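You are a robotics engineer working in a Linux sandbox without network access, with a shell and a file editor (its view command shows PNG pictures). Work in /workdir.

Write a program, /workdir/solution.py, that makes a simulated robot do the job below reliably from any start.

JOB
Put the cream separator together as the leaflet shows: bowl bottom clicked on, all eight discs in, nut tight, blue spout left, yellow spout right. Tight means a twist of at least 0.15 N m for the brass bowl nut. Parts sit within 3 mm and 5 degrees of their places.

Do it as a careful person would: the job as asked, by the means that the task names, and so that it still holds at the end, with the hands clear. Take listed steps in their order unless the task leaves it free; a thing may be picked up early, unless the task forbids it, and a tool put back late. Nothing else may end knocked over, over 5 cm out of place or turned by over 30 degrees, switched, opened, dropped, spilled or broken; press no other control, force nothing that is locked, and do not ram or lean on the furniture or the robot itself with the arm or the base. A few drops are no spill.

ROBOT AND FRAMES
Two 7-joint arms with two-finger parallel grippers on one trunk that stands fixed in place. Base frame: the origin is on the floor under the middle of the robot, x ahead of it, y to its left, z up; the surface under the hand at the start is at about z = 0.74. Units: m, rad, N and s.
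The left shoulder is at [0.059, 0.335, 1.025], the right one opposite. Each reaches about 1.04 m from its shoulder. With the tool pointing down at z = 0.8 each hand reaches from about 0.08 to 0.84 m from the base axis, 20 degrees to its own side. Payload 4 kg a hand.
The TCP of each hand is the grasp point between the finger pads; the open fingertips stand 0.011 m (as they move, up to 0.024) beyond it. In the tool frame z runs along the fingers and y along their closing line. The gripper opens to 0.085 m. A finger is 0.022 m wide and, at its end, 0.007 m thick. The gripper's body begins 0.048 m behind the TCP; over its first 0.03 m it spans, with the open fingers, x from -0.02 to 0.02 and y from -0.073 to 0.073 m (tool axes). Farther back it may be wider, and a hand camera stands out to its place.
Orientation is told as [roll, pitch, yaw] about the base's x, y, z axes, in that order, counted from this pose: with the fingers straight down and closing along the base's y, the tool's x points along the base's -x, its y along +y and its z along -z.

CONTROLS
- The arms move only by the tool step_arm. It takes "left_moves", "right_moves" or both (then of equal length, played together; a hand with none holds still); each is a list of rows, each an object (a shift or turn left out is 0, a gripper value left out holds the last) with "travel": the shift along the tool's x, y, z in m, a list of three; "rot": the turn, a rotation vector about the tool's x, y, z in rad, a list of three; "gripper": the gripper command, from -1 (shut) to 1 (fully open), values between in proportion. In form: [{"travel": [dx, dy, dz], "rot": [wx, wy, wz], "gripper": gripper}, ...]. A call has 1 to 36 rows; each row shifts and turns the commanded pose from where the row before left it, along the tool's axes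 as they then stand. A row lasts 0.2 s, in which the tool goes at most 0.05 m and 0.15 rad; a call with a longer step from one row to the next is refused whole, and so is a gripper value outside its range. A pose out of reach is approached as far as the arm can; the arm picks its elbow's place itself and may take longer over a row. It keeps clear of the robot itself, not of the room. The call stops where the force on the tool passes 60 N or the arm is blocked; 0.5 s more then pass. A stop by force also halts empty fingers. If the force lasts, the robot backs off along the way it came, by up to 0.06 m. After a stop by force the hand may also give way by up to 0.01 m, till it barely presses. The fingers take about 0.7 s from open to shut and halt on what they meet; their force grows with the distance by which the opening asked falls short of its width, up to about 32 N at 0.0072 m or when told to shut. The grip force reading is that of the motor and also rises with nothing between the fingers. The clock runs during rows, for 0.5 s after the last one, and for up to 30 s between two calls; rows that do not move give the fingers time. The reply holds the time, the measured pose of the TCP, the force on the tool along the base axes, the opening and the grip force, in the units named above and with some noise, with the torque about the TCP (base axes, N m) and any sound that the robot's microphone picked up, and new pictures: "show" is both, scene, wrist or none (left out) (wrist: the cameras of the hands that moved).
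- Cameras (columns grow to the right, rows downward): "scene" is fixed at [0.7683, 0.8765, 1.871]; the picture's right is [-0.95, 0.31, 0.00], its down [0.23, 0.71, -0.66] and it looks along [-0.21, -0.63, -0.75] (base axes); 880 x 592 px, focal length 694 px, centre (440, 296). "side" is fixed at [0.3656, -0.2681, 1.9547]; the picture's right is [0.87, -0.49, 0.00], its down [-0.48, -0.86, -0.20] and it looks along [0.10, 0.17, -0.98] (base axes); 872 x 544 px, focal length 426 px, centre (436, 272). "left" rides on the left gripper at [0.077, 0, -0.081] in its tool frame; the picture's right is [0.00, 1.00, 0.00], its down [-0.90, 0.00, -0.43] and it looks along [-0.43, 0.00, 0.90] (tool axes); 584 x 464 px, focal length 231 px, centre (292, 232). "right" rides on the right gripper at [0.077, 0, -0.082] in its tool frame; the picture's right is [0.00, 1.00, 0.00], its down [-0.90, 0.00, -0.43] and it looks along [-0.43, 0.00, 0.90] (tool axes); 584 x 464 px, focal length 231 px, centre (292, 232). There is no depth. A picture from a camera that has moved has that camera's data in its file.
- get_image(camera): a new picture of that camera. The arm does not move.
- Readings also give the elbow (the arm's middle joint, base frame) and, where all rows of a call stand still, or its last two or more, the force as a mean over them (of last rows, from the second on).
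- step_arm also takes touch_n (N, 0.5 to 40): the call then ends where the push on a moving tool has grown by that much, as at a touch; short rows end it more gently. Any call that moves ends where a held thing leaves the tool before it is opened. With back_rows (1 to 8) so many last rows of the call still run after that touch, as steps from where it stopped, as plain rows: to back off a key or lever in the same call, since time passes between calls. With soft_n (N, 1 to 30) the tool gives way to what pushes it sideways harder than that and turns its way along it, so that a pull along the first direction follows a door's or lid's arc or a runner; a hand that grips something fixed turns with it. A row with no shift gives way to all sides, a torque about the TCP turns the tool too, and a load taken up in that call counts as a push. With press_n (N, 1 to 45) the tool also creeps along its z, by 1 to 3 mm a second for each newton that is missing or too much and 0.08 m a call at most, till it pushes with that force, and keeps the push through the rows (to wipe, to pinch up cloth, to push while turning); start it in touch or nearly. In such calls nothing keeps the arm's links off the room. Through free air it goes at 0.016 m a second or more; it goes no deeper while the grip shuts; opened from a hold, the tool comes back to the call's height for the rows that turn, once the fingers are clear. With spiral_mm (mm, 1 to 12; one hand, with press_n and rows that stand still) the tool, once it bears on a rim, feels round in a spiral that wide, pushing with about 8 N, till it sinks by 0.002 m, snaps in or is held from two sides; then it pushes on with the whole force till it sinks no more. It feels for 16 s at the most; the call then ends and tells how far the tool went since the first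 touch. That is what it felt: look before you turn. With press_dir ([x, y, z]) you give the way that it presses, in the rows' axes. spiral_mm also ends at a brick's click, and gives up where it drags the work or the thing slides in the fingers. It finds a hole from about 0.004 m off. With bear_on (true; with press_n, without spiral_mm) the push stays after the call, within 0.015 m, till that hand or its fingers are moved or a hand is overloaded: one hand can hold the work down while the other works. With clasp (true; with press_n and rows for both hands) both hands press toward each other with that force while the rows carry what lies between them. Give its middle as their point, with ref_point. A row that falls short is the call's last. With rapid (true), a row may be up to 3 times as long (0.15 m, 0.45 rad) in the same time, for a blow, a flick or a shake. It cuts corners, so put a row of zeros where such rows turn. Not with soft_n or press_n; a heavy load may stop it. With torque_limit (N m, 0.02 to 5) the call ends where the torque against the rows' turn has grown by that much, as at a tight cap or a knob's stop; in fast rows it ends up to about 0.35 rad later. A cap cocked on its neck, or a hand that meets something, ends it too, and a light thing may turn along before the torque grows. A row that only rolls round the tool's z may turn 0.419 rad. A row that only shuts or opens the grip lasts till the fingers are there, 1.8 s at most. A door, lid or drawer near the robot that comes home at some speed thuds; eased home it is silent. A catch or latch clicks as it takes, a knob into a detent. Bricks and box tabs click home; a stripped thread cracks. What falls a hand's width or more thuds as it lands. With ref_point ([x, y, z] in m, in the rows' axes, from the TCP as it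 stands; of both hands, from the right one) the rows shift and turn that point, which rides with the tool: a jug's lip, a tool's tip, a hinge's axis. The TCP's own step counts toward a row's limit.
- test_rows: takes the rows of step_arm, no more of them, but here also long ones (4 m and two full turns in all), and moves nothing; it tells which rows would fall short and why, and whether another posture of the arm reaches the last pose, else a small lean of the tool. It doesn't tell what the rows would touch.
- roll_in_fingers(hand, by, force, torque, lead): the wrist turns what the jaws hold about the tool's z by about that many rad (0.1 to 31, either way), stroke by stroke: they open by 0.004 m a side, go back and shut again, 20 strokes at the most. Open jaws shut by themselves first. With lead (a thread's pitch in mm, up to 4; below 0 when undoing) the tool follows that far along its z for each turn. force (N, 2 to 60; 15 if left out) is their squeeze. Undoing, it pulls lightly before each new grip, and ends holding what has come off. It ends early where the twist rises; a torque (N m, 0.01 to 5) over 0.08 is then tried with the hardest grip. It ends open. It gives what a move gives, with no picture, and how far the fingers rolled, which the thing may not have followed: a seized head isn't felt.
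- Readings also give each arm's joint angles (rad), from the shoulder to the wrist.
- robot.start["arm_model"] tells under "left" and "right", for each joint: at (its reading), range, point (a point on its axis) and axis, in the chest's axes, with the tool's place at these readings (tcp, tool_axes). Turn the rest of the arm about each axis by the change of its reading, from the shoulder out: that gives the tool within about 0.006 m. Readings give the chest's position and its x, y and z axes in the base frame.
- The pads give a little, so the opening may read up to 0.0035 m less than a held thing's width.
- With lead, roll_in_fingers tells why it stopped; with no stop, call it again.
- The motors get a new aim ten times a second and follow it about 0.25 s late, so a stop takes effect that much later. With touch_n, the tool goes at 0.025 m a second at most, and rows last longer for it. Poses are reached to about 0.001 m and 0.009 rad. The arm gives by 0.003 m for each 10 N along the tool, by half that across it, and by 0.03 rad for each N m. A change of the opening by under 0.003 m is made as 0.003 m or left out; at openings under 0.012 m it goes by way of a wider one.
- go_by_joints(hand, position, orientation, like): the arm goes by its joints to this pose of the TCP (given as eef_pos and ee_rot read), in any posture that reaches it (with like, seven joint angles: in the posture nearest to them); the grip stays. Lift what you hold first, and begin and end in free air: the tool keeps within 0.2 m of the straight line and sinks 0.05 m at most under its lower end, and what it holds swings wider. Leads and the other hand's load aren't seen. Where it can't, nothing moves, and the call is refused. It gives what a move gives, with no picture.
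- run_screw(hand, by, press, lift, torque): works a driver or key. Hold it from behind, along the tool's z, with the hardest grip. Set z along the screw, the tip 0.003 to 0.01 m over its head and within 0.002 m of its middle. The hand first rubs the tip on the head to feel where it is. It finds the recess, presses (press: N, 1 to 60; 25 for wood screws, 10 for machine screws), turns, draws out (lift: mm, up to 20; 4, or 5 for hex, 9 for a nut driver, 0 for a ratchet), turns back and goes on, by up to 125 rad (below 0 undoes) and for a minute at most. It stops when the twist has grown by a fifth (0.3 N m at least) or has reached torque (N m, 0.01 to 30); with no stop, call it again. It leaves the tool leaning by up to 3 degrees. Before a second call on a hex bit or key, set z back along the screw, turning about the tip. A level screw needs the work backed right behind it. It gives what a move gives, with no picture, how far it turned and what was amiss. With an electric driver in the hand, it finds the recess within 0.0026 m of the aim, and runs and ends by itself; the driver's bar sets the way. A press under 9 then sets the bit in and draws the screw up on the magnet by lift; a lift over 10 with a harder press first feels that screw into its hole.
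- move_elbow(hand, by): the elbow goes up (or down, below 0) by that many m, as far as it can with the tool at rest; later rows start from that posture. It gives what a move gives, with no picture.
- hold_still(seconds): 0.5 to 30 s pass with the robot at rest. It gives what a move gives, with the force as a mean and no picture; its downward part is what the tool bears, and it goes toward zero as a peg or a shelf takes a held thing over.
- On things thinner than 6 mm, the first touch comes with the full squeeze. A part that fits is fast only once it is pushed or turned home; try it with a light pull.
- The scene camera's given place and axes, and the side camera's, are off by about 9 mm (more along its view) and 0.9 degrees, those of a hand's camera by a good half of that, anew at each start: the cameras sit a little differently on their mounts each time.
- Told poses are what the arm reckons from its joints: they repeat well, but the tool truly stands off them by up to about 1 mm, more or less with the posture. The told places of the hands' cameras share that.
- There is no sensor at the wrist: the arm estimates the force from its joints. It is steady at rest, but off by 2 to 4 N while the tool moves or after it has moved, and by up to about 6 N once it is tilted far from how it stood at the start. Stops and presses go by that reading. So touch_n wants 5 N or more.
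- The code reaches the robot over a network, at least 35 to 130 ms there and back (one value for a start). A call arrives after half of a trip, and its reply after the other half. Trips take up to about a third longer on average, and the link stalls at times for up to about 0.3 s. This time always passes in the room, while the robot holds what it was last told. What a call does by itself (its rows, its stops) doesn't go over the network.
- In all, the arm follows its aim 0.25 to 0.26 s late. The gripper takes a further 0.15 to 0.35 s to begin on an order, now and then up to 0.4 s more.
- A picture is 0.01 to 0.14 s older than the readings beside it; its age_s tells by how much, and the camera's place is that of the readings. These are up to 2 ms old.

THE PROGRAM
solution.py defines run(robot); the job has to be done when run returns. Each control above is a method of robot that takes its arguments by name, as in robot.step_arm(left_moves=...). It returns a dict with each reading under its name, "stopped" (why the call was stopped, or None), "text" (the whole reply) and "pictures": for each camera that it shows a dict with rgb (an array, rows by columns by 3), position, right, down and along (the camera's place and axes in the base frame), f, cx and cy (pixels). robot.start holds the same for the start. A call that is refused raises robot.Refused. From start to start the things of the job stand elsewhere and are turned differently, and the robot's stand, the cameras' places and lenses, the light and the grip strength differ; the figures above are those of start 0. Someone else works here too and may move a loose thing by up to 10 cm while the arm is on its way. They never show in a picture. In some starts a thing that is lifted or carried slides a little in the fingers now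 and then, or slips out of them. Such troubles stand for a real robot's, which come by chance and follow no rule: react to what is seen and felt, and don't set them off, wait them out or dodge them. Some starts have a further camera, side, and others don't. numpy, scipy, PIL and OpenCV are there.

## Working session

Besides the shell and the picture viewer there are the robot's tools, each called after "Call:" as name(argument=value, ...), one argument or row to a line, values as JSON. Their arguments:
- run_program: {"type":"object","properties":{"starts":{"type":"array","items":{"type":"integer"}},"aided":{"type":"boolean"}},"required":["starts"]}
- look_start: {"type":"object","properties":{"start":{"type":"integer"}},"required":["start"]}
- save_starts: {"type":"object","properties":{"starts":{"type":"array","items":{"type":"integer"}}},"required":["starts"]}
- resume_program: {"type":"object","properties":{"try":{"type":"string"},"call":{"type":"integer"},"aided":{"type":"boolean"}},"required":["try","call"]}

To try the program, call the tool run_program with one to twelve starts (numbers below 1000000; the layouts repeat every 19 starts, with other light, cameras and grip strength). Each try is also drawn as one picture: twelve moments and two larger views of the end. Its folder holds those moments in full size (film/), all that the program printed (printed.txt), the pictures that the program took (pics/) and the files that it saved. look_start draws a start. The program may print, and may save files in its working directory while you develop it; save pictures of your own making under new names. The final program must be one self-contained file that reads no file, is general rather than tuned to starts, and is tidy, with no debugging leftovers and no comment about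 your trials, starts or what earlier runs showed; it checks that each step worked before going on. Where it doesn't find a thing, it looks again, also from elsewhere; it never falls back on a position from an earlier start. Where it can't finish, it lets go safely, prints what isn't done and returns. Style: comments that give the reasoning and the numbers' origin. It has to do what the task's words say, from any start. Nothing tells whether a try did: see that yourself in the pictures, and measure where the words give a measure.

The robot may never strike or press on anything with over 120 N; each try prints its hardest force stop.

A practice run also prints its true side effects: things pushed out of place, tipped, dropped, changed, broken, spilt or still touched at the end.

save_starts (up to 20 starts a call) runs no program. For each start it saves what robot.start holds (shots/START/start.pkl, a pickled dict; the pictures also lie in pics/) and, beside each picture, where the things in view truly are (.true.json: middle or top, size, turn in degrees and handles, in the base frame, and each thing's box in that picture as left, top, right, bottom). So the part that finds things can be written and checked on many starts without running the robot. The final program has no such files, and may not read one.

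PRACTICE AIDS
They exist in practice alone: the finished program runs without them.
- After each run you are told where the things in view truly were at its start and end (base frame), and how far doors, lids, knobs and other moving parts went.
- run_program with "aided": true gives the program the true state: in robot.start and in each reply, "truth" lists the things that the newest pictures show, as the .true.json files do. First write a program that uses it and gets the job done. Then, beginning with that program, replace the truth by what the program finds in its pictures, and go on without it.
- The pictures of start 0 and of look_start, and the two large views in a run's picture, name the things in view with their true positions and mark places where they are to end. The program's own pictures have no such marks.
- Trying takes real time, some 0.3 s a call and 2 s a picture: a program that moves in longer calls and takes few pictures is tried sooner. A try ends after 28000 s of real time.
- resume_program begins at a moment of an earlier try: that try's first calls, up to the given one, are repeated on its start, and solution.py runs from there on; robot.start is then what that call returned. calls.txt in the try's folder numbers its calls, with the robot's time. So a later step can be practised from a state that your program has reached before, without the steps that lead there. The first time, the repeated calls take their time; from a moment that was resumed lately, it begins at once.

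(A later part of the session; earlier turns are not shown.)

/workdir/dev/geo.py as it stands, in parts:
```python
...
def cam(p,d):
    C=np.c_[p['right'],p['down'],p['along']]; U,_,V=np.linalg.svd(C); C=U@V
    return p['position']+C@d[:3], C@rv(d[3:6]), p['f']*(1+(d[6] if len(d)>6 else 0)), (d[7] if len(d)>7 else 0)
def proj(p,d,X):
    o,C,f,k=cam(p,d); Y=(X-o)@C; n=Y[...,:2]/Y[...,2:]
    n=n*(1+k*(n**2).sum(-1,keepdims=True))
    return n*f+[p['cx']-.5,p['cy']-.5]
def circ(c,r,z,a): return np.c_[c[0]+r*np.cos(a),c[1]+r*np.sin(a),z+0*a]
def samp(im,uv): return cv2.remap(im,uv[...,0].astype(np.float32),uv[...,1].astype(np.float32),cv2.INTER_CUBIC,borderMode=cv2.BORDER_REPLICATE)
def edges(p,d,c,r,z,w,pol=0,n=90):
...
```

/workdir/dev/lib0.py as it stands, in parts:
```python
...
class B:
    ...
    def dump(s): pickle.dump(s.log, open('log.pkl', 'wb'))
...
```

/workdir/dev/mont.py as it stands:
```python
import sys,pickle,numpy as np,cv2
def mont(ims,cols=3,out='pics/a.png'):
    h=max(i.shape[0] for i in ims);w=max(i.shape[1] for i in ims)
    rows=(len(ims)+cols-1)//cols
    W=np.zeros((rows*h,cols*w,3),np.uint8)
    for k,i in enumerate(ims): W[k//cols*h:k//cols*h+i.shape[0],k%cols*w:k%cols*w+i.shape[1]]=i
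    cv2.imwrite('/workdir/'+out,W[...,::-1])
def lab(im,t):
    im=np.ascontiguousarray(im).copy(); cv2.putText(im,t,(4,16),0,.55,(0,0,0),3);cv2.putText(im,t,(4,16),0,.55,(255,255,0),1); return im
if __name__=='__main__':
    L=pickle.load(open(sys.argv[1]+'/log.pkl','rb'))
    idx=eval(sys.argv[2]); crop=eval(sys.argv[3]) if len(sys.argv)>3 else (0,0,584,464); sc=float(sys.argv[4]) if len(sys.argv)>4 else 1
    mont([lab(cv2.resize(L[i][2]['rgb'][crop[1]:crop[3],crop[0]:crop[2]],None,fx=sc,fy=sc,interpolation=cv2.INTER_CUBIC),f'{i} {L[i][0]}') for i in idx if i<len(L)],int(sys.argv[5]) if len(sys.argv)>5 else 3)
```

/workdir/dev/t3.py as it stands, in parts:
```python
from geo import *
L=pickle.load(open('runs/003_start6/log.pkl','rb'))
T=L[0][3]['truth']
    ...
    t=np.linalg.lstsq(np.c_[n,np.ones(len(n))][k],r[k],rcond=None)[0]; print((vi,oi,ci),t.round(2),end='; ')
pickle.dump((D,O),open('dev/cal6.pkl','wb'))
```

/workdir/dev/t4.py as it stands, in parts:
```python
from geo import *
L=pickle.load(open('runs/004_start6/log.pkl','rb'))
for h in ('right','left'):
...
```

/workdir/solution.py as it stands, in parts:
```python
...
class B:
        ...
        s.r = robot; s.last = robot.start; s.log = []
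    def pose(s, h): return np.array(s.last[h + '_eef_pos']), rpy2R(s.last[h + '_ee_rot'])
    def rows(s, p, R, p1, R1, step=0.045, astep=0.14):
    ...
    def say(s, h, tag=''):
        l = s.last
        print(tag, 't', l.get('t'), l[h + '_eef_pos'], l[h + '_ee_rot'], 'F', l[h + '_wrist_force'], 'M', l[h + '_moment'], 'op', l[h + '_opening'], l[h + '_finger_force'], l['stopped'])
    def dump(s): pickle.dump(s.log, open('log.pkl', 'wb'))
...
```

View /workdir/pics/a.png

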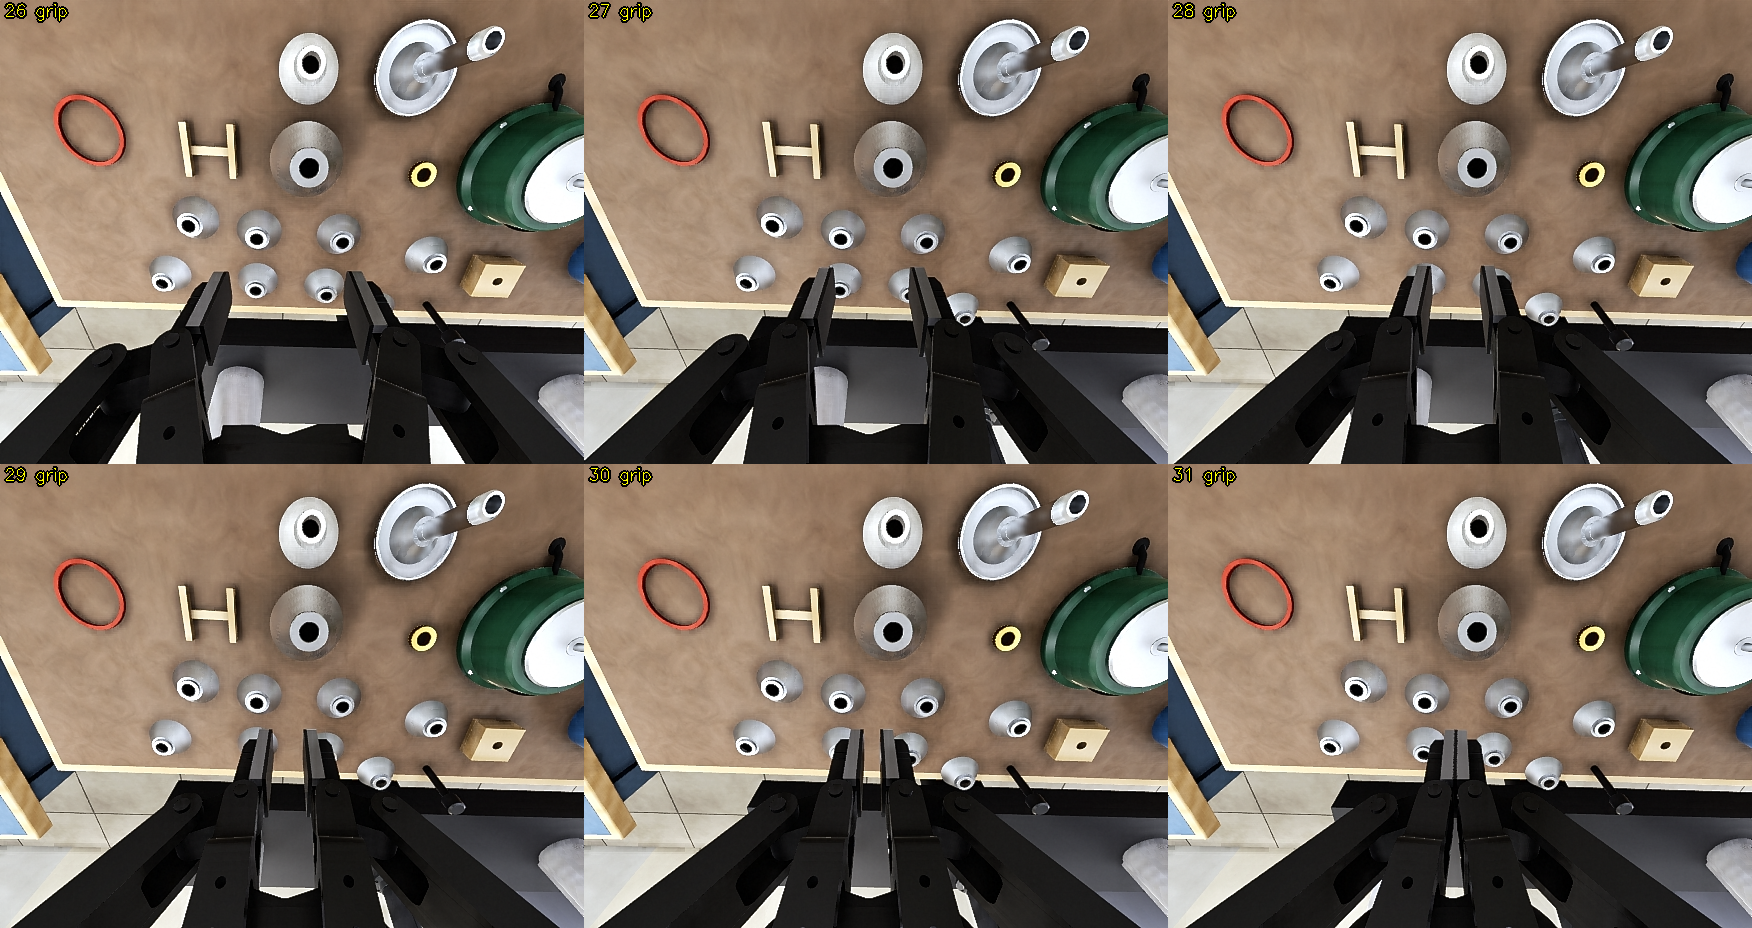

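```bash
cd /workdir; cat > dev/t5.py <<'EOF'
from geo import *
L=pickle.load(open('runs/004_start6/log.pkl','rb'))+pickle.load(open('runs/003_start6/log.pkl','rb'))
L=[l for l in L if l[0]!='grip']
D,O=pickle.load(open('dev/cal6.pkl','rb'))
D={'left':np.array([.0018,-.0005,.0008,.0086,.006,.0017,0,0,0,0]),'right':np.array([.002,.0055,.0008,.0068,-.0074,.0029,0,0,0,0])}
O=np.r_[O,[[.493,.235],[.577,.236]]];O[10]=[.507,.478]
cs=[[.0085,.766,1],[.057,.78,-1],[.0034,.7525,1],[.036,.745,0],[.044,.804,-1],[.0085,.828,1],[.0085,.776,1]]
obs=[(i,0) for i in range(8)]+[(8,1),(8,2),(11,4),(12,5)]
O0=O.copy();CS=np.array(cs)[:,:2].copy()
def pj(p,d,X): return proj(p,d,X)+d[8:10]*100
import geo
for it,(w,free) in enumerate(((4,6),(3,6),(2,6),(2,6),(2,7),(2,8),(2,8),(1.5,10))):
    M=[]
    for vi,(tag,h,p,_) in enumerate(L):
        for oi,ci in obs:
            o,C,_,_=cam(p,D[h]); v=np.r_[O[oi],CS[ci,1]]-o
            if np.linalg.norm(v)>.36 or v@C[:,2]<.05 or -v[2]/np.linalg.norm(v)<.6: continue
            a,u,n=edges(p,D[h],O[oi],CS[ci,0],CS[ci,1],w,cs[ci][2],24)
            if len(a)>19: M.append((vi,h,p,oi,ci,a,u,n))
    def un(x): return {'left':x[:10],'right':x[10:20]},x[20:20+O.size].reshape(-1,2),x[20+O.size:-2].reshape(-1,2)
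    def res(x):
        D,O_,CS_=un(x)
        r=[((pj(p,D[h],circ(O_[oi],*CS_[ci],a))-u)*n).sum(1)+x[-1 if h=='left' else -2]*100*cs[ci][2] for vi,h,p,oi,ci,a,u,n in M]
        k=np.array([.1 if i<free else 1e-5 for i in range(10)]*2)
        return np.concatenate(r+[(O_-O0).ravel()/.003,(CS_-np.array(cs)[:,:2]).ravel()/.01,x[:20]/k])
    s=least_squares(res,np.r_[D['left'],D['right'],O.ravel(),CS.ravel(),0,0],loss='soft_l1',f_scale=.4,x_scale=.001,max_nfev=6)
    D,O,CS=un(s.x); print(w,len(M),np.median(abs(s.fun)).round(3),D['left'].round(4),D['right'].round(4),CS[[0,4,5]].round(4).ravel(),s.x[-2:].round(4))
    if free==8: pickle.dump((D,O),open('dev/cal6b.pkl','wb'))
print((O-O0).round(4).tolist(),CS.round(4).tolist())
EOF
time python3 dev/t5.py
```

```text
4 113 0.328 [ 0.0018 -0.0006  0.0013  0.0057  0.0055  0.0027 -0.      0.      0.
 -0.    ] [ 0.0017  0.0056  0.0015  0.0051 -0.0072  0.0013 -0.      0.     -0.
 -0.    ] [0.0083 0.7655 0.0447 0.804  0.0084 0.8273] [-0.0029  0.0008]
3 111 0.285 [ 0.0018 -0.0009  0.0013  0.0044  0.0056  0.0025 -0.      0.      0.
 -0.    ] [ 0.0018  0.0054  0.0017  0.0041 -0.0071  0.0006 -0.      0.     -0.
 -0.    ] [0.0083 0.7653 0.0449 0.8036 0.0084 0.8274] [-0.0024  0.0008]
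2 110 0.244 [ 0.0016 -0.0015  0.0015  0.0019  0.0063  0.001  -0.     -0.      0.
 -0.    ] [ 0.0014  0.004   0.0016 -0.0016 -0.0055 -0.0009 -0.      0.     -0.
  0.    ] [0.0089 0.7651 0.0445 0.803  0.0088 0.8271] [-0.0098 -0.0049]
2 108 0.289 [ 0.0015 -0.0015  0.0017  0.0018  0.0064  0.001  -0.     -0.      0.
 -0.    ] [ 0.0014  0.0041  0.0017 -0.0011 -0.0054 -0.0008 -0.      0.     -0.
  0.    ] [0.0083 0.7651 0.0448 0.8031 0.0084 0.8269] [-0.0034  0.0008]
2 109 0.247 [ 0.0015 -0.0016  0.0016  0.0017  0.0067  0.0006 -0.0006 -0.      0.
 -0.    ] [ 0.0014  0.0042  0.0021 -0.0006 -0.0055 -0.0012 -0.0018  0.     -0.
  0.    ] [0.0085 0.7652 0.0447 0.8031 0.0085 0.827 ] [-0.0055 -0.0007]
2 109 0.247 [ 0.0015 -0.0016  0.0016  0.0016  0.0066  0.0006 -0.0009  0.0002  0.
 -0.    ] [ 0.0014  0.0043  0.0021  0.     -0.0055 -0.0013 -0.003   0.0019 -0.
  0.    ] [0.0084 0.7651 0.0448 0.8031 0.0085 0.827 ] [-0.005  0.   ]
2 108 0.235 [ 0.0015 -0.0015  0.0018  0.002   0.0065  0.0011 -0.0022 -0.001   0.
 -0.    ] [ 0.0014  0.0046  0.0027  0.0009 -0.0057 -0.001  -0.0087  0.0035 -0.
 -0.    ] [0.0087 0.7653 0.0446 0.8032 0.0087 0.8271] [-0.0082 -0.0031]
1.5 108 0.234 [ 0.0018 -0.0015  0.0019  0.0026  0.0071  0.0015 -0.0029 -0.0015  0.0044
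 -0.0022] [ 0.001   0.0044  0.0029  0.0014 -0.0063 -0.0009 -0.0102  0.0038 -0.007
 -0.0029] [0.0087 0.7653 0.0445 0.8032 0.0087 0.8271] [-0.0082 -0.0031]
[[0.0, -0.001], [-0.0001, -0.0006], [0.0001, -0.0001], [0.0, 0.0], [0.0003, -0.0011], [0.0001, -0.0001], [0.0002, -0.0007], [-0.0005, -0.0007], [-0.0001, -0.0005], [0.0, 0.0], [0.0, 0.0], [0.0002, -0.0004], [-0.0007, -0.0009], [0.0, 0.0]] [[0.0087, 0.7653], [0.057, 0.78], [0.0042, 0.7513], [0.036, 0.745], [0.0445, 0.8032], [0.0087, 0.8271], [0.0085, 0.776]]
real	0m17.135s
user	0m19.691s
sys	0m0.788s
```

```bash
cd /workdir; cat > dev/acc.py <<'EOF'
from geo import *
def accum(L,D,c,rmax,z0,z1,name,maxd=.24,sc=6,filt=None):
    rs=np.arange(0.001,rmax,.0005); zs=np.arange(z0,z1,.0005); a=np.linspace(0,2*np.pi,72,endpoint=False)
    A=np.zeros((len(zs),len(rs)));N=0
    for vi,(tag,h,p,_) in enumerate(L):
        o,C,_,_=cam(p,D[h]); v=np.r_[c[:2],(z0+z1)/2]-o
        if np.linalg.norm(v)>maxd or v@C[:,2]<.8*np.linalg.norm(v): continue
        if filt is not None and vi not in filt: continue
        im=cv2.GaussianBlur(p['rgb'].astype(np.float32),(0,0),.6); gx=cv2.Sobel(im,cv2.CV_32F,1,0)/8; gy=cv2.Sobel(im,cv2.CV_32F,0,1)/8
        N+=1
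        for i,z in enumerate(zs):
            X=np.stack([c[0]+rs[:,None]*np.cos(a),c[1]+rs[:,None]*np.sin(a),z+0*rs[:,None]*a],-1)
            u=proj(p,D[h][:8],X); t=np.roll(u,1,1)-np.roll(u,-1,1); t/=np.linalg.norm(t,axis=2,keepdims=True)
            g=np.linalg.norm(samp(gx,u)*t[...,1:]-samp(gy,u)*t[...,:1],axis=2)
            A[i]+=np.sqrt(np.minimum(g,50)).mean(1)
    A/=N
    from scipy.ndimage import maximum_filter
    pk=np.argwhere((A==maximum_filter(A,5))); pk=sorted(pk,key=lambda k:-A[tuple(k)])[:12]
    print(name,N,[(round(rs[j]*1000,1),round((zs[i]-.74)*1000,1),round(A[i,j],1)) for i,j in pk].__repr__().replace('np.float64','').replace('(','').replace(')',''))
    im=cv2.applyColorMap((255*((A-A.min())/np.ptp(A))**1.5).astype(np.uint8),cv2.COLORMAP_INFERNO)[::-1,:,::-1]
    im=cv2.resize(im,None,fx=sc/2,fy=sc/2,interpolation=cv2.INTER_CUBIC)
    for r in range(0,int(rmax*1000),10): x=int((r-1+.25)*sc); cv2.line(im,(x,0),(x,im.shape[0]),(90,90,90),1)
    for z in range(0,200,10):
        y=int(im.shape[0]-((z/1000+.74-z0)*1000+.25)*sc); cv2.line(im,(0,y),(im.shape[1],y),(90,90,90),1); cv2.putText(im,str(z),(0,y),0,.4,(255,255,255))
    return lab(im,name)
if __name__=='__main__':
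    L=pickle.load(open('runs/004_start6/log.pkl','rb'))[:26]+pickle.load(open('runs/003_start6/log.pkl','rb'))
    D,O=pickle.load(open('dev/cal6b.pkl','rb'))
    ims=[accum(L,D,c,r,.735,z,n,m) for n,c,r,z,m in (('base',O[11],.075,.845,.22),('disc',O[3],.035,.775,.22),('hood',O[12],.042,.835,.24),('top',[.577,.2355],.035,.785,.26),('chamber',O[8],.063,.79,.24),('tank',[.587,-.447],.075,.815,.22),('float',[.674,-.05],.03,.77,.3),('ring',[.507,.478],.04,.755,.22))]
    mont(ims,4)
EOF
python3 dev/acc.py
```

```text
base 12 [45.0, 63.5, 6.5, 4.0, 94.5, 4.8, 3.0, 65.5, 4.7, 2.5, 95.5, 4.6, 2.5, 62.5, 4.3, 1.0, 59.5, 4.0, 54.5, 59.5, 3.8, 58.0, 56.0, 3.8, 1.0, 67.0, 3.5, 3.0, 79.5, 3.4, 3.5, 77.5, 3.4, 2.5, 83.5, 3.3]
disc 3 [8.0, 25.5, 7.1, 8.5, 25.5, 7.1, 8.5, 26.0, 7.1, 8.5, 26.5, 7.1, 16.0, 22.0, 6.5, 8.0, 22.0, 5.9, 12.5, 25.5, 5.9, 9.5, 16.0, 5.3, 12.5, 19.5, 4.9, 9.5, 11.0, 4.6, 15.0, 30.0, 4.6, 8.0, 35.0, 4.5]
hood 11 [8.5, 87.0, 7.1, 17.0, 87.0, 6.9, 36.5, 49.5, 5.0, 17.0, 78.0, 4.6, 1.0, 51.0, 3.6, 1.0, 53.0, 3.6, 13.0, 77.5, 3.4, 12.0, 93.5, 3.4, 6.0, 61.0, 3.4, 1.0, 70.5, 3.4, 11.5, 74.5, 3.3, 3.5, 46.5, 3.3]
top 5 [8.5, 35.0, 6.6, 31.0, -1.0, 5.9, 13.0, 35.0, 5.5, 7.0, 24.0, 5.0, 1.5, 44.5, 4.5, 13.0, 19.0, 4.4, 9.0, 15.0, 4.4, 16.0, 22.0, 4.1, 13.0, 16.0, 4.1, 1.0, 41.0, 4.0, 14.5, 27.5, 3.9, 11.0, 24.0, 3.8]
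chamber 2 [3.0, 10.0, 7.1, 3.5, 10.0, 7.1, 3.0, 10.5, 7.1, 3.5, 10.5, 7.1, 4.0, 10.5, 7.1, 3.0, 11.0, 7.1, 3.5, 11.0, 7.1, 4.0, 11.0, 7.1, 3.0, 11.5, 7.1, 3.5, 11.5, 7.1, 4.0, 11.5, 7.1, 3.0, 12.0, 7.1]
tank 2 [6.5, 26.0, 7.1, 6.0, 26.5, 7.1, 6.5, 26.5, 7.1, 6.0, 27.0, 7.1, 71.5, 65.0, 6.0, 67.5, 65.5, 5.8, 4.5, 33.0, 5.4, 69.0, 67.5, 5.4, 4.5, 19.0, 5.0, 56.5, 8.5, 5.0, 58.5, 6.0, 4.6, 1.5, 36.0, 4.4]
float 2 [25.0, 11.0, 5.0, 5.0, 11.5, 3.9, 6.5, 11.5, 3.8, 8.5, 21.5, 3.7, 2.5, 7.5, 3.4, 1.0, 14.5, 3.4, 11.0, 22.5, 3.3, 4.5, 17.0, 3.2, 24.5, 3.0, 3.2, 23.0, 0.5, 3.2, 11.0, 15.5, 3.1, 13.0, 19.5, 3.0]
ring 1 [32.0, 3.0, 5.6, 36.5, -3.0, 4.9, 37.0, 3.5, 4.8, 35.5, -5.0, 4.7, 33.5, 8.0, 4.6, 31.0, -5.0, 4.3, 29.0, 4.0, 4.2, 29.0, -1.0, 3.5, 18.5, 14.5, 1.8, 12.0, 15.0, 1.2, 9.0, 15.0, 1.2, 13.0, 12.5, 1.2]
```

View /workdir/pics/a.png

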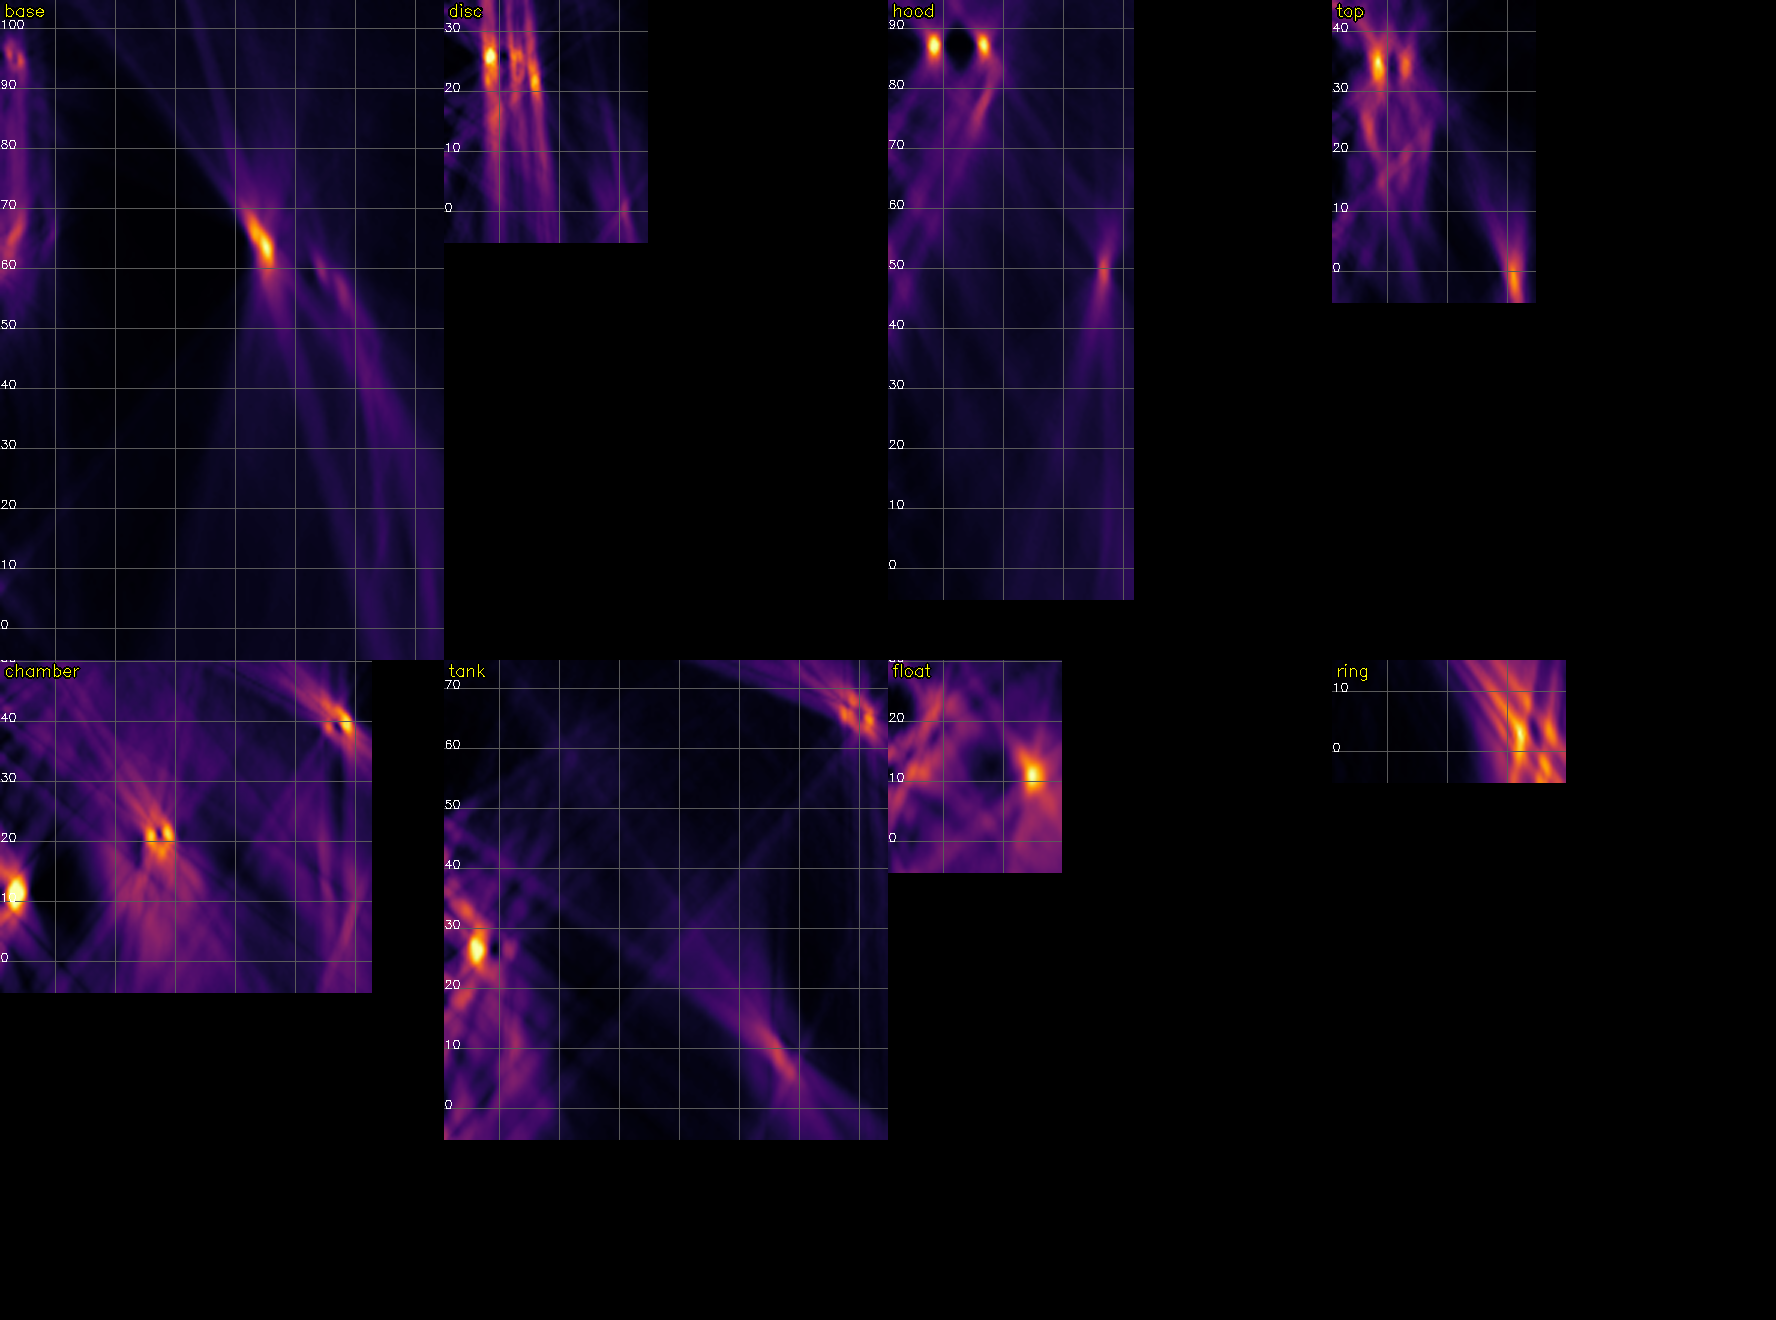

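```bash
cd /workdir; cat > dev/t6.py <<'EOF'
from acc import *
L=pickle.load(open('runs/004_start6/log.pkl','rb'))[:26]+pickle.load(open('runs/003_start6/log.pkl','rb'))
D,O=pickle.load(open('dev/cal6b.pkl','rb'))
def fit(c,circles,idx=None,maxd=.25,ws=(8,6,4,3,2,2),fr=True):
    c=np.array(c,float); cs=np.array([k[:2] for k in circles],float)
    for w in ws:
        M=[]
        for vi,(tag,h,p,_) in enumerate(L):
            if idx and vi not in idx: continue
            for ci,k in enumerate(circles):
                o,C,_,_=cam(p,D[h]); v=np.r_[c,cs[ci,1]]-o
                if np.linalg.norm(v)>maxd or v@C[:,2]<.05 or -v[2]/np.linalg.norm(v)<.5: continue
                a,u,n=edges(p,D[h][:8],c,*cs[ci],w,k[2],36)
                if len(a)>20: M.append((p,h,ci,a,u,n))
        def res(x): return np.concatenate([((proj(p,D[h][:8],circ(x,*x[2+2*ci:4+2*ci],a))-u)*n).sum(1) for p,h,ci,a,u,n in M]+[(x[2:]-np.array([k[:2] for k in circles]).ravel())/.002])
        s=least_squares(res,np.r_[c,cs.ravel()],loss='soft_l1',f_scale=.5,x_scale=.001); c=s.x[:2];cs=s.x[2:].reshape(-1,2)
    print(c.round(4),cs.round(4).tolist(),len(M),np.median(abs(s.fun)).round(2)); return c
b=fit([.577,.118],[(.039,.755,-1)],maxd=.28)
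n=fit([.472,.085],[(.008,.75,1)],maxd=.2)
y=fit([.388-.0275*.242,-.5-.0275*.97],[(.058,.772,-1)])
bl=fit([.365+.0275*.342,-.243+.0275*.94],[(.058,.832,-1)])
def ray(i,u,v):
    tag,h,p,_=L[i];o,C,f,_=cam(p,D[h]);d=C@[(u-291.5)/f,(v-231.5)/f,1];return o,d/np.linalg.norm(d)
o,d=ray(50,162+(1642-1404)/1.8,120+(908-792)/1.8); pl=o+d*(.74-o[2])/d[2]; print('plug',pl)
ims=[accum(L,D,c,r,.735,z,n,m) for n,c,r,z,m in (('bottom',b,.045,.875,.26),('nut',n,.02,.76,.2),('yellow',y,.063,.78,.22),('blue',bl,.063,.84,.22),('plug',pl,.016,.83,.3))]
mont(ims,5)
EOF
python3 dev/t6.py
```

```text
[0.5794 0.1281] [[0.04, 0.7537]] 18 0.54
[0.4771 0.0888] [[0.0085, 0.7485]] 3 0.34
[ 0.3813 -0.5276] [[0.0582, 0.772]] 2 0.3
[ 0.3739 -0.2185] [[0.0585, 0.8319]] 2 0.25
plug [0.27055858 0.01984114 0.74      ]
bottom 12 [40.0, 13.5, 6.5, 4.5, 109.5, 6.1, 25.0, 7.5, 5.8, 8.0, 97.5, 5.0, 8.0, 107.0, 4.7, 12.0, 29.5, 4.6, 8.5, 104.0, 4.3, 1.0, 92.5, 4.2, 1.0, 100.5, 4.2, 1.0, 99.0, 4.1, 3.5, 94.0, 4.0, 3.5, 105.5, 4.0]
nut 1 [8.5, 7.0, 7.1, 8.5, 7.5, 7.1, 15.0, 7.5, 7.1, 8.5, 8.0, 7.1, 9.0, 8.0, 7.1, 14.5, 8.0, 7.1, 15.0, 8.0, 7.1, 8.5, 8.5, 7.1, 9.0, 8.5, 7.1, 14.5, 8.5, 7.1, 15.0, 8.5, 7.1, 8.0, 9.0, 7.1]
yellow 2 [20.5, 18.5, 7.1, 21.0, 18.5, 7.1, 20.5, 19.0, 7.1, 21.0, 19.0, 7.1, 21.0, 19.5, 7.1, 55.0, 31.5, 6.5, 58.5, 32.0, 6.4, 58.5, 7.0, 4.6, 45.5, 16.0, 4.4, 1.0, 31.5, 4.4, 9.5, 36.5, 4.0, 55.5, 9.0, 4.0]
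blue 2 [27.0, 88.5, 7.1, 55.0, 91.5, 6.8, 30.5, 89.0, 6.2, 58.5, 92.0, 6.2, 57.5, 89.5, 4.9, 1.0, 7.0, 4.5, 4.5, 13.0, 4.0, 58.0, 68.5, 3.9, 34.5, 83.0, 3.8, 54.5, 72.0, 3.8, 1.0, 1.5, 3.6, 1.0, 17.5, 3.4]
plug 1 [11.0, 77.5, 6.4, 1.0, 87.5, 5.8, 2.0, 89.0, 5.4, 6.0, 2.0, 4.7, 9.0, 80.0, 4.7, 1.0, 65.0, 4.5, 11.0, 62.0, 4.0, 6.0, 39.5, 3.8, 15.0, 73.5, 3.7, 6.0, 31.0, 3.6, 6.0, 35.5, 3.6, 9.0, 56.0, 3.6]
```

View /workdir/pics/a.png

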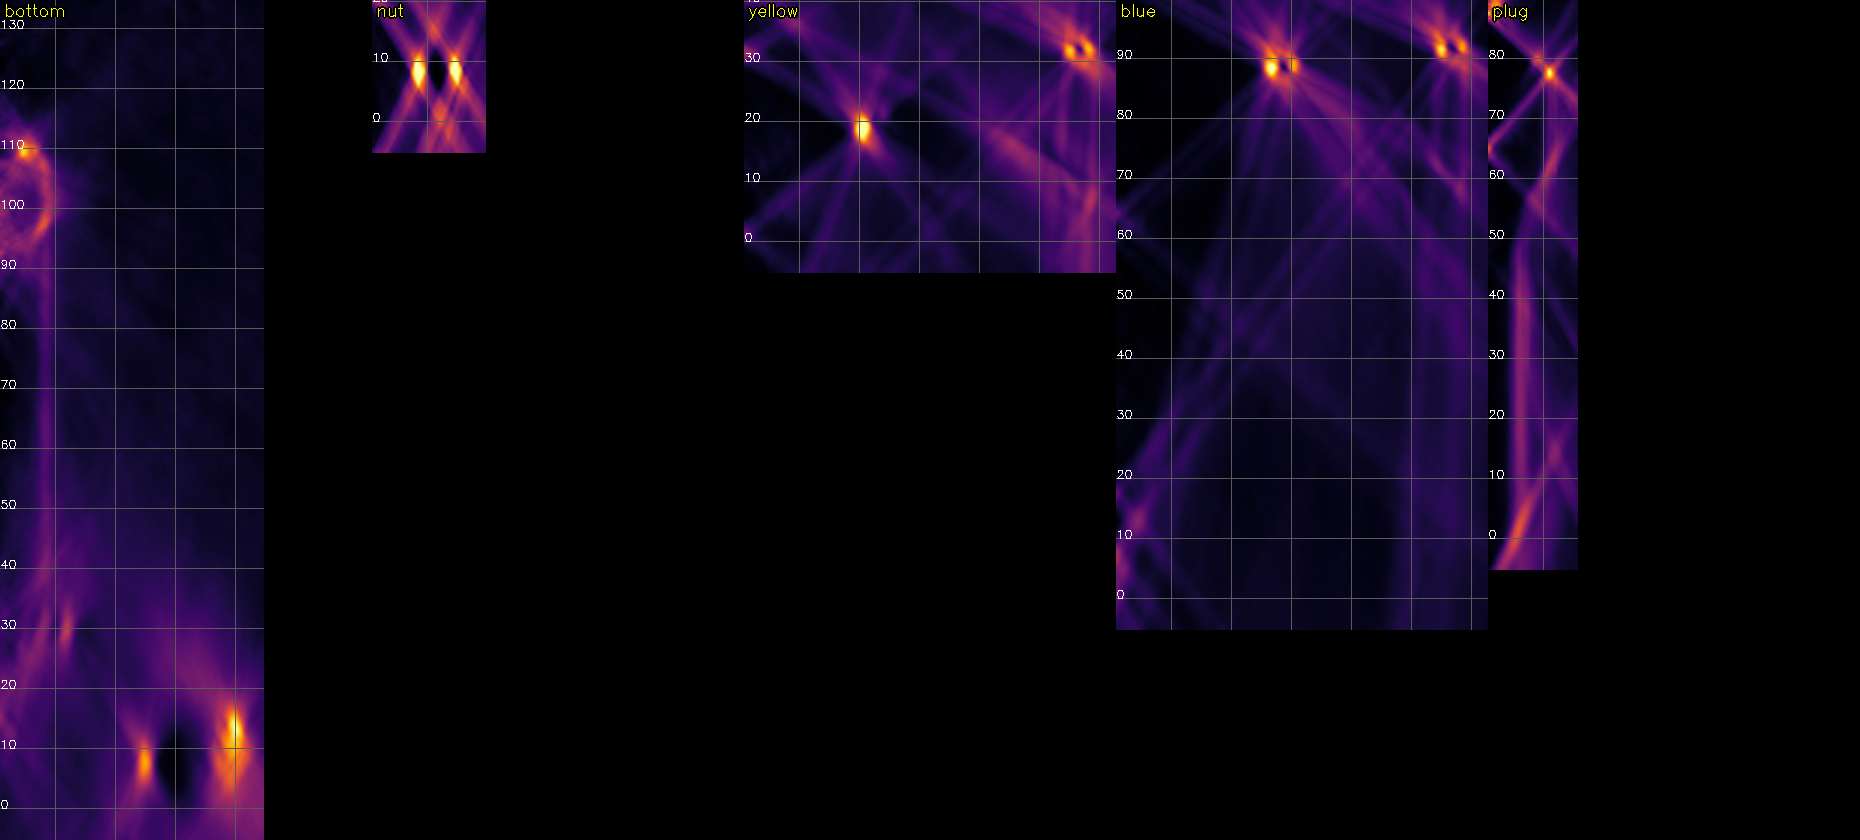

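```bash
cd /workdir; cat > dev/lib1.py <<'EOF'
import numpy as np, pickle, time
from scipy.spatial.transform import Rotation
UP = np.array([0., 0., 1.])
POINT_DOWN = np.diag([-1., 1., -1.])
def turn(v): return Rotation.from_rotvec(np.asarray(v, float)).as_matrix()
def rotvec(R): return Rotation.from_matrix(R).as_rotvec()
def unit(v): return v / np.maximum(np.linalg.norm(v, axis=-1, keepdims=True), 1e-12)
def wrap(a): return (a + np.pi) % (2 * np.pi) - np.pi
def swing(a, b):
    n = np.cross(a, b); return unit(n) * np.arctan2(np.linalg.norm(n), a @ b)
def hand_axes(spin, lean=0.): return turn(UP * spin) @ turn([0, -lean, 0]) @ POINT_DOWN
def split(R):
    tilt = swing(-UP, R[:, 2]); M = turn(-tilt) @ R @ POINT_DOWN
    return tilt, np.arctan2(M[1, 0], M[0, 0])
def rz(a):
    c, s, o = np.cos(a), np.sin(a), np.zeros_like(a); return np.stack([c, -s, o, s, c, o, o, o, o + 1], -1).reshape(*np.shape(a), 3, 3)
def ry(a):
    c, s, o = np.cos(a), np.sin(a), np.zeros_like(a); return np.stack([c, o, s, o, o + 1, o, -s, o, c], -1).reshape(*np.shape(a), 3, 3)
class Arm:
    def __init__(s, rig, side):
        s.rig, s.side = rig, side
        s.shoulder = np.array([0.06, 0.332 if side == 'left' else -0.332, 1.0248])
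        s.signs = np.array([-1, 1, 1, 1, 1, 1, 1] if side == 'left' else [1, 1, -1, 1, -1, 1, -1])
        s.aim_p, s.aim_R = s.p, s.R
    def read(s, k): return np.array(s.rig.state[f'{s.side}_{k}'])
    p = property(lambda s: s.read('eef_pos'))
    R = property(lambda s: Rotation.from_euler('xyz', s.read('ee_rot')).as_matrix() @ POINT_DOWN)
    def joints(s, p, R, swivel=0.):
        L1, L2, L3 = .4208, .3143, .3095
        d = p - L3 * R[..., 2] - s.shoulder; n = np.linalg.norm(d, axis=-1, keepdims=True); e = d / n
        n = np.minimum(n, L1 + L2 - 1e-4)
        a = (L1 ** 2 - L2 ** 2 + n ** 2) / (2 * n); u = unit(UP - e * e[..., 2:]); v = np.cross(e, u)
        E = a * e + np.sqrt(np.maximum(L1 ** 2 - a ** 2, 0)) * (np.cos(swivel) * u + np.sin(swivel) * v)
        sg = np.where((E[..., :2] * e[..., :2]).sum(-1) < 0, -1, 1)
        t1 = np.arctan2(sg * E[..., 1], sg * E[..., 0]); t2 = sg * np.arccos(E[..., 2] / L1)
        A = rz(t1) @ ry(t2); f = np.einsum('...ji,...j->...i', A, n * e - E) / L2
        t3 = np.arctan2(f[..., 1], f[..., 0]); t4 = np.arccos(np.clip(f[..., 2], -1, 1))
        M = np.swapaxes(A @ rz(t3) @ ry(t4), -1, -2) @ R * [-1, -1, 1]
        t5 = np.arctan2(M[..., 1, 2], M[..., 0, 2]); t6 = np.arccos(np.clip(M[..., 2, 2], -1, 1)); t7 = np.arctan2(M[..., 2, 1], -M[..., 2, 0])
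        return np.stack([t1, t2, t3, t4, t5, t6, t7], -1) * s.signs
    def bearing(s, p, R):
        w = p - .3095 * R[:, 2] - s.shoulder; return np.arctan2(w[1], w[0])
    def path(s, goals, speed=1.):
        p, R = s.aim_p, s.aim_R
        tilt, spin = split(R)
        u = np.pi - s.signs[6] * s.read('joint angles')[6]
        spin = s.bearing(p, R) + u + wrap(spin - s.bearing(p, R) - u)
        out = []
        for p1, R1 in goals:
            p1 = np.array(p1, float); tilt1, spin1 = split(R1)
            b = s.bearing(p1, R1); far = b + (spin1 - b) % (2 * np.pi); near = spin + wrap(spin1 - spin)
            spin1 = near if abs(near - spin) < .3 else far
            n = max(1, int(np.ceil(max(np.linalg.norm(p1 - p) / .045, (np.linalg.norm(tilt1 - tilt) + abs(spin1 - spin)) / .14) / speed)))
            for f in np.arange(1, n + 1) / n:
                out.append((p + f * (p1 - p), turn(tilt + f * (tilt1 - tilt)) @ hand_axes(spin + f * (spin1 - spin))))
            p, tilt, spin = p1, tilt1, spin1
        return out
    def rows(s, poses):
        p, R = s.aim_p, s.aim_R; rows = []
        for p1, R1 in poses:
            rows.append({'travel': (R.T @ (p1 - p)).tolist(), 'rot': rotvec(R.T @ R1).tolist()}); p, R = p1, R1
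        return rows
    def send(s, rows, **kw):
        r = s.rig.robot.step_arm(**{s.side + '_moves': rows}, **kw); s.rig.state = r
        for row in rows:
            s.aim_p = s.aim_p + s.aim_R @ row.get('travel', [0, 0, 0]); s.aim_R = s.aim_R @ turn(row.get('rot', [0, 0, 0]))
        if r['stopped'] or 'press_n' in kw or 'soft_n' in kw or np.linalg.norm(s.aim_p - s.p) > .004: s.aim_p, s.aim_R = s.p, s.R
        if r['stopped'] or 'out of reach' in r['text']: print('  !!', r['stopped'], [l for l in r['text'].split('\n') if 'reach' in l])
        return r
    def go(s, *goals, speed=1., width=None, **kw):
        rows = s.rows(s.path(goals, speed))
        if width is not None: rows[0]['gripper'] = float(np.clip(width / .0425 - 1, -1, 1))
        for i in range(0, len(rows), 36):
            r = s.send(rows[i:i + 36], **kw)
            if r['stopped']: break
        return r
    def by(s, d, **kw): return s.go((s.aim_p + d, s.aim_R), **kw)
    def grip(s, width): return s.send([{'gripper': float(np.clip(width / .0425 - 1, -1, 1))}])
    def jump(s, p, R, swivel=0.):
        r = s.rig.robot.go_by_joints(hand=s.side, position=list(map(float, p)), orientation=Rotation.from_matrix(R @ POINT_DOWN).as_euler('xyz').tolist(), like=s.joints(np.array(p, float), R, swivel).tolist())
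        s.rig.state = r; s.aim_p, s.aim_R = np.array(p, float), R; return r
    def say(s, tag=''):
        l = s.rig.state; h = s.side
        extra = [x for x in l['text'].split('\n') if not x.startswith(('left_', 'right_', 'chest', 't:', 'truth')) and 'joints allow' not in x]
        print(tag, 't', l.get('t'), l[h + '_eef_pos'], l[h + '_ee_rot'], 'F', l[h + '_wrist_force'], 'M', l[h + '_moment'], 'op', l[h + '_opening'], l[h + '_finger_force'], [e[:250] for e in extra])
    def shot(s, tag=''):
        r = s.rig.robot.get_image(camera=s.side)
        s.rig.log.append((tag, s.side, r['pictures'][s.side], {k: v for k, v in s.rig.state.items() if k not in ('pictures', 'truth')})); s.rig.dump()
class Rig:
    def __init__(s, robot):
        s.robot, s.state, s.log = robot, robot.start, []
        if 'left_eef_pos' not in s.state: s.state = robot.hold_still(seconds=.5)
        s.left, s.right = Arm(s, 'left'), Arm(s, 'right')
    def dump(s): pickle.dump(s.log, open('log.pkl', 'wb'))
def ext(w): return .0243 - (.05715 - np.sqrt(.05715 ** 2 - (w / 2 - .005) ** 2))
def look_pose(target, dist, elev, az):
    elev, az = np.radians(elev), np.radians(az)
    al = np.array([np.cos(elev) * np.cos(az), np.cos(elev) * np.sin(az), -np.sin(elev)])
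    R = hand_axes(az, np.radians(64.5) - elev)
    return np.asarray(target) - dist * al - R @ [0.077, 0, -0.081], R
EOF
cat dev/lib1.py > solution.py; cat >> solution.py <<'EOF'
def run(robot):
    g = Rig(robot); L, R = g.left, g.right
    D = np.radians
    R.jump([.4, -.4, 1.1], hand_axes(D(-120))); R.say(); print(R.read('joint angles'), R.joints(R.p, R.R))
    L.jump([.4, .4, 1.1], hand_axes(D(-120))); L.say(); print(L.read('joint angles'), L.joints(L.p, L.R))
    for w in (0.026, 0.085, 0.0):
        L.go(([.42, .52, .79], hand_axes(D(-120))), width=w); L.grip(w)
        L.by([0, 0, -.05], touch_n=5); L.say(f'table {w} {ext(w):.4f}'); L.send([{}, {}]); L.say(); L.by([0, 0, .02]); L.say()
    L.by([0, 0, .2])
    def show(A, B, name, c, top, wid, depth, spin, opn, off=0., views=((.16, 0), (.16, -35)), mid=.01):
        Rg = hand_axes(D(spin)); p = np.r_[c, .74 + top - depth + ext(wid)] + Rg[:, 1] * off
        A.go((np.r_[A.p[:2], 1.02], A.R), (np.r_[p[:2], 1.02], Rg), (p + [0, 0, .05], Rg), width=opn)
        A.go((p, Rg), touch_n=8); A.say(name + ' down')
        A.grip(0); A.say(name + ' shut')
        A.go((np.r_[p[:2], 1.0], Rg)); A.send([{}, {}]); A.say(name + ' up')
        s = 1 if A is L else -1
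        Rs = hand_axes(D(180)); ps = np.array([.47, s * .1, 1.1]) + Rs[:, 1] * off
        A.go((np.r_[p[:2], 1.1], Rg), (ps, Rs)); A.shot(name + ' own')
        t = np.array([.47, s * .1, 1.1 - (p[2] - .74) + mid])
        for d, e in views:
            B.go(look_pose(t, d, e, s * 70)); B.shot(name)
        B.go(look_pose(t, .3, 0, s * 70))
        A.go((np.r_[p[:2], 1.1], Rg), (p + [0, 0, .01], Rg)); A.go((p - [0, 0, .002], Rg), touch_n=6); A.say(name + ' back')
        A.grip(opn); A.by([0, 0, .12])
    R.go(look_pose([.47, .1, 1.06], .3, 0, 70)); R.say(); print(R.read('joint angles'))
    show(L, R, 'bottom', [.5794, .1281], .11, .016, .035, 180, .04, views=((.19, 10), (.16, -25)), mid=.03)
    show(L, R, 'disc', [.314, .424], .026, .026, .0035, 180, .04, views=((.15, 0), (.15, -35)))
    show(L, R, 'top', [.577, .2355], .036, .026, .011, 180, .04, views=((.15, 0), (.15, -35)))
    show(L, R, 'hood', [.4925, .2345], .088, .034, .008, 180, .05, views=((.18, 0), (.16, -40)), mid=.03)
    show(L, R, 'nut', [.4771, .0888], .009, .03, .007, 180, .045, views=((.15, 0), (.15, -35)), mid=.003)
    L.go((np.r_[L.p[:2], 1.05], L.R), ([.4, .45, 1.1], L.R))
    R.go(([.4, -.35, 1.1], hand_axes(D(180))))
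    L.go(look_pose([.47, -.1, 1.06], .3, 0, -70))
    show(R, L, 'plug', [.2706, .0198], .078, .022, .016, 180, .04, views=((.16, 0), (.16, -25)), mid=.03)
    show(R, L, 'float', [.674, -.05], .021, .017, .008, 180, .035, views=((.15, 0), (.15, -35)))
    show(R, L, 'chamber', [.613, -.2075], .04, .003, .018, 180, .025, off=-.0567, views=((.2, 0), (.19, -35)))
    show(R, L, 'tank', [.587, -.447], .066, .003, .018, 180, .025, off=.069, views=((.22, 0), (.2, -35)), mid=.02)
    show(R, L, 'yellow', [.3813, -.5276], .032, .003, .015, 180, .025, off=.0567, views=((.22, 0), (.21, -35)))
    show(R, L, 'blue', [.3739, -.2185], .092, .003, .015, 180, .02, off=-.0567, views=((.24, 0), (.21, -35)), mid=.04)
EOF
```

```text
(no output)
```

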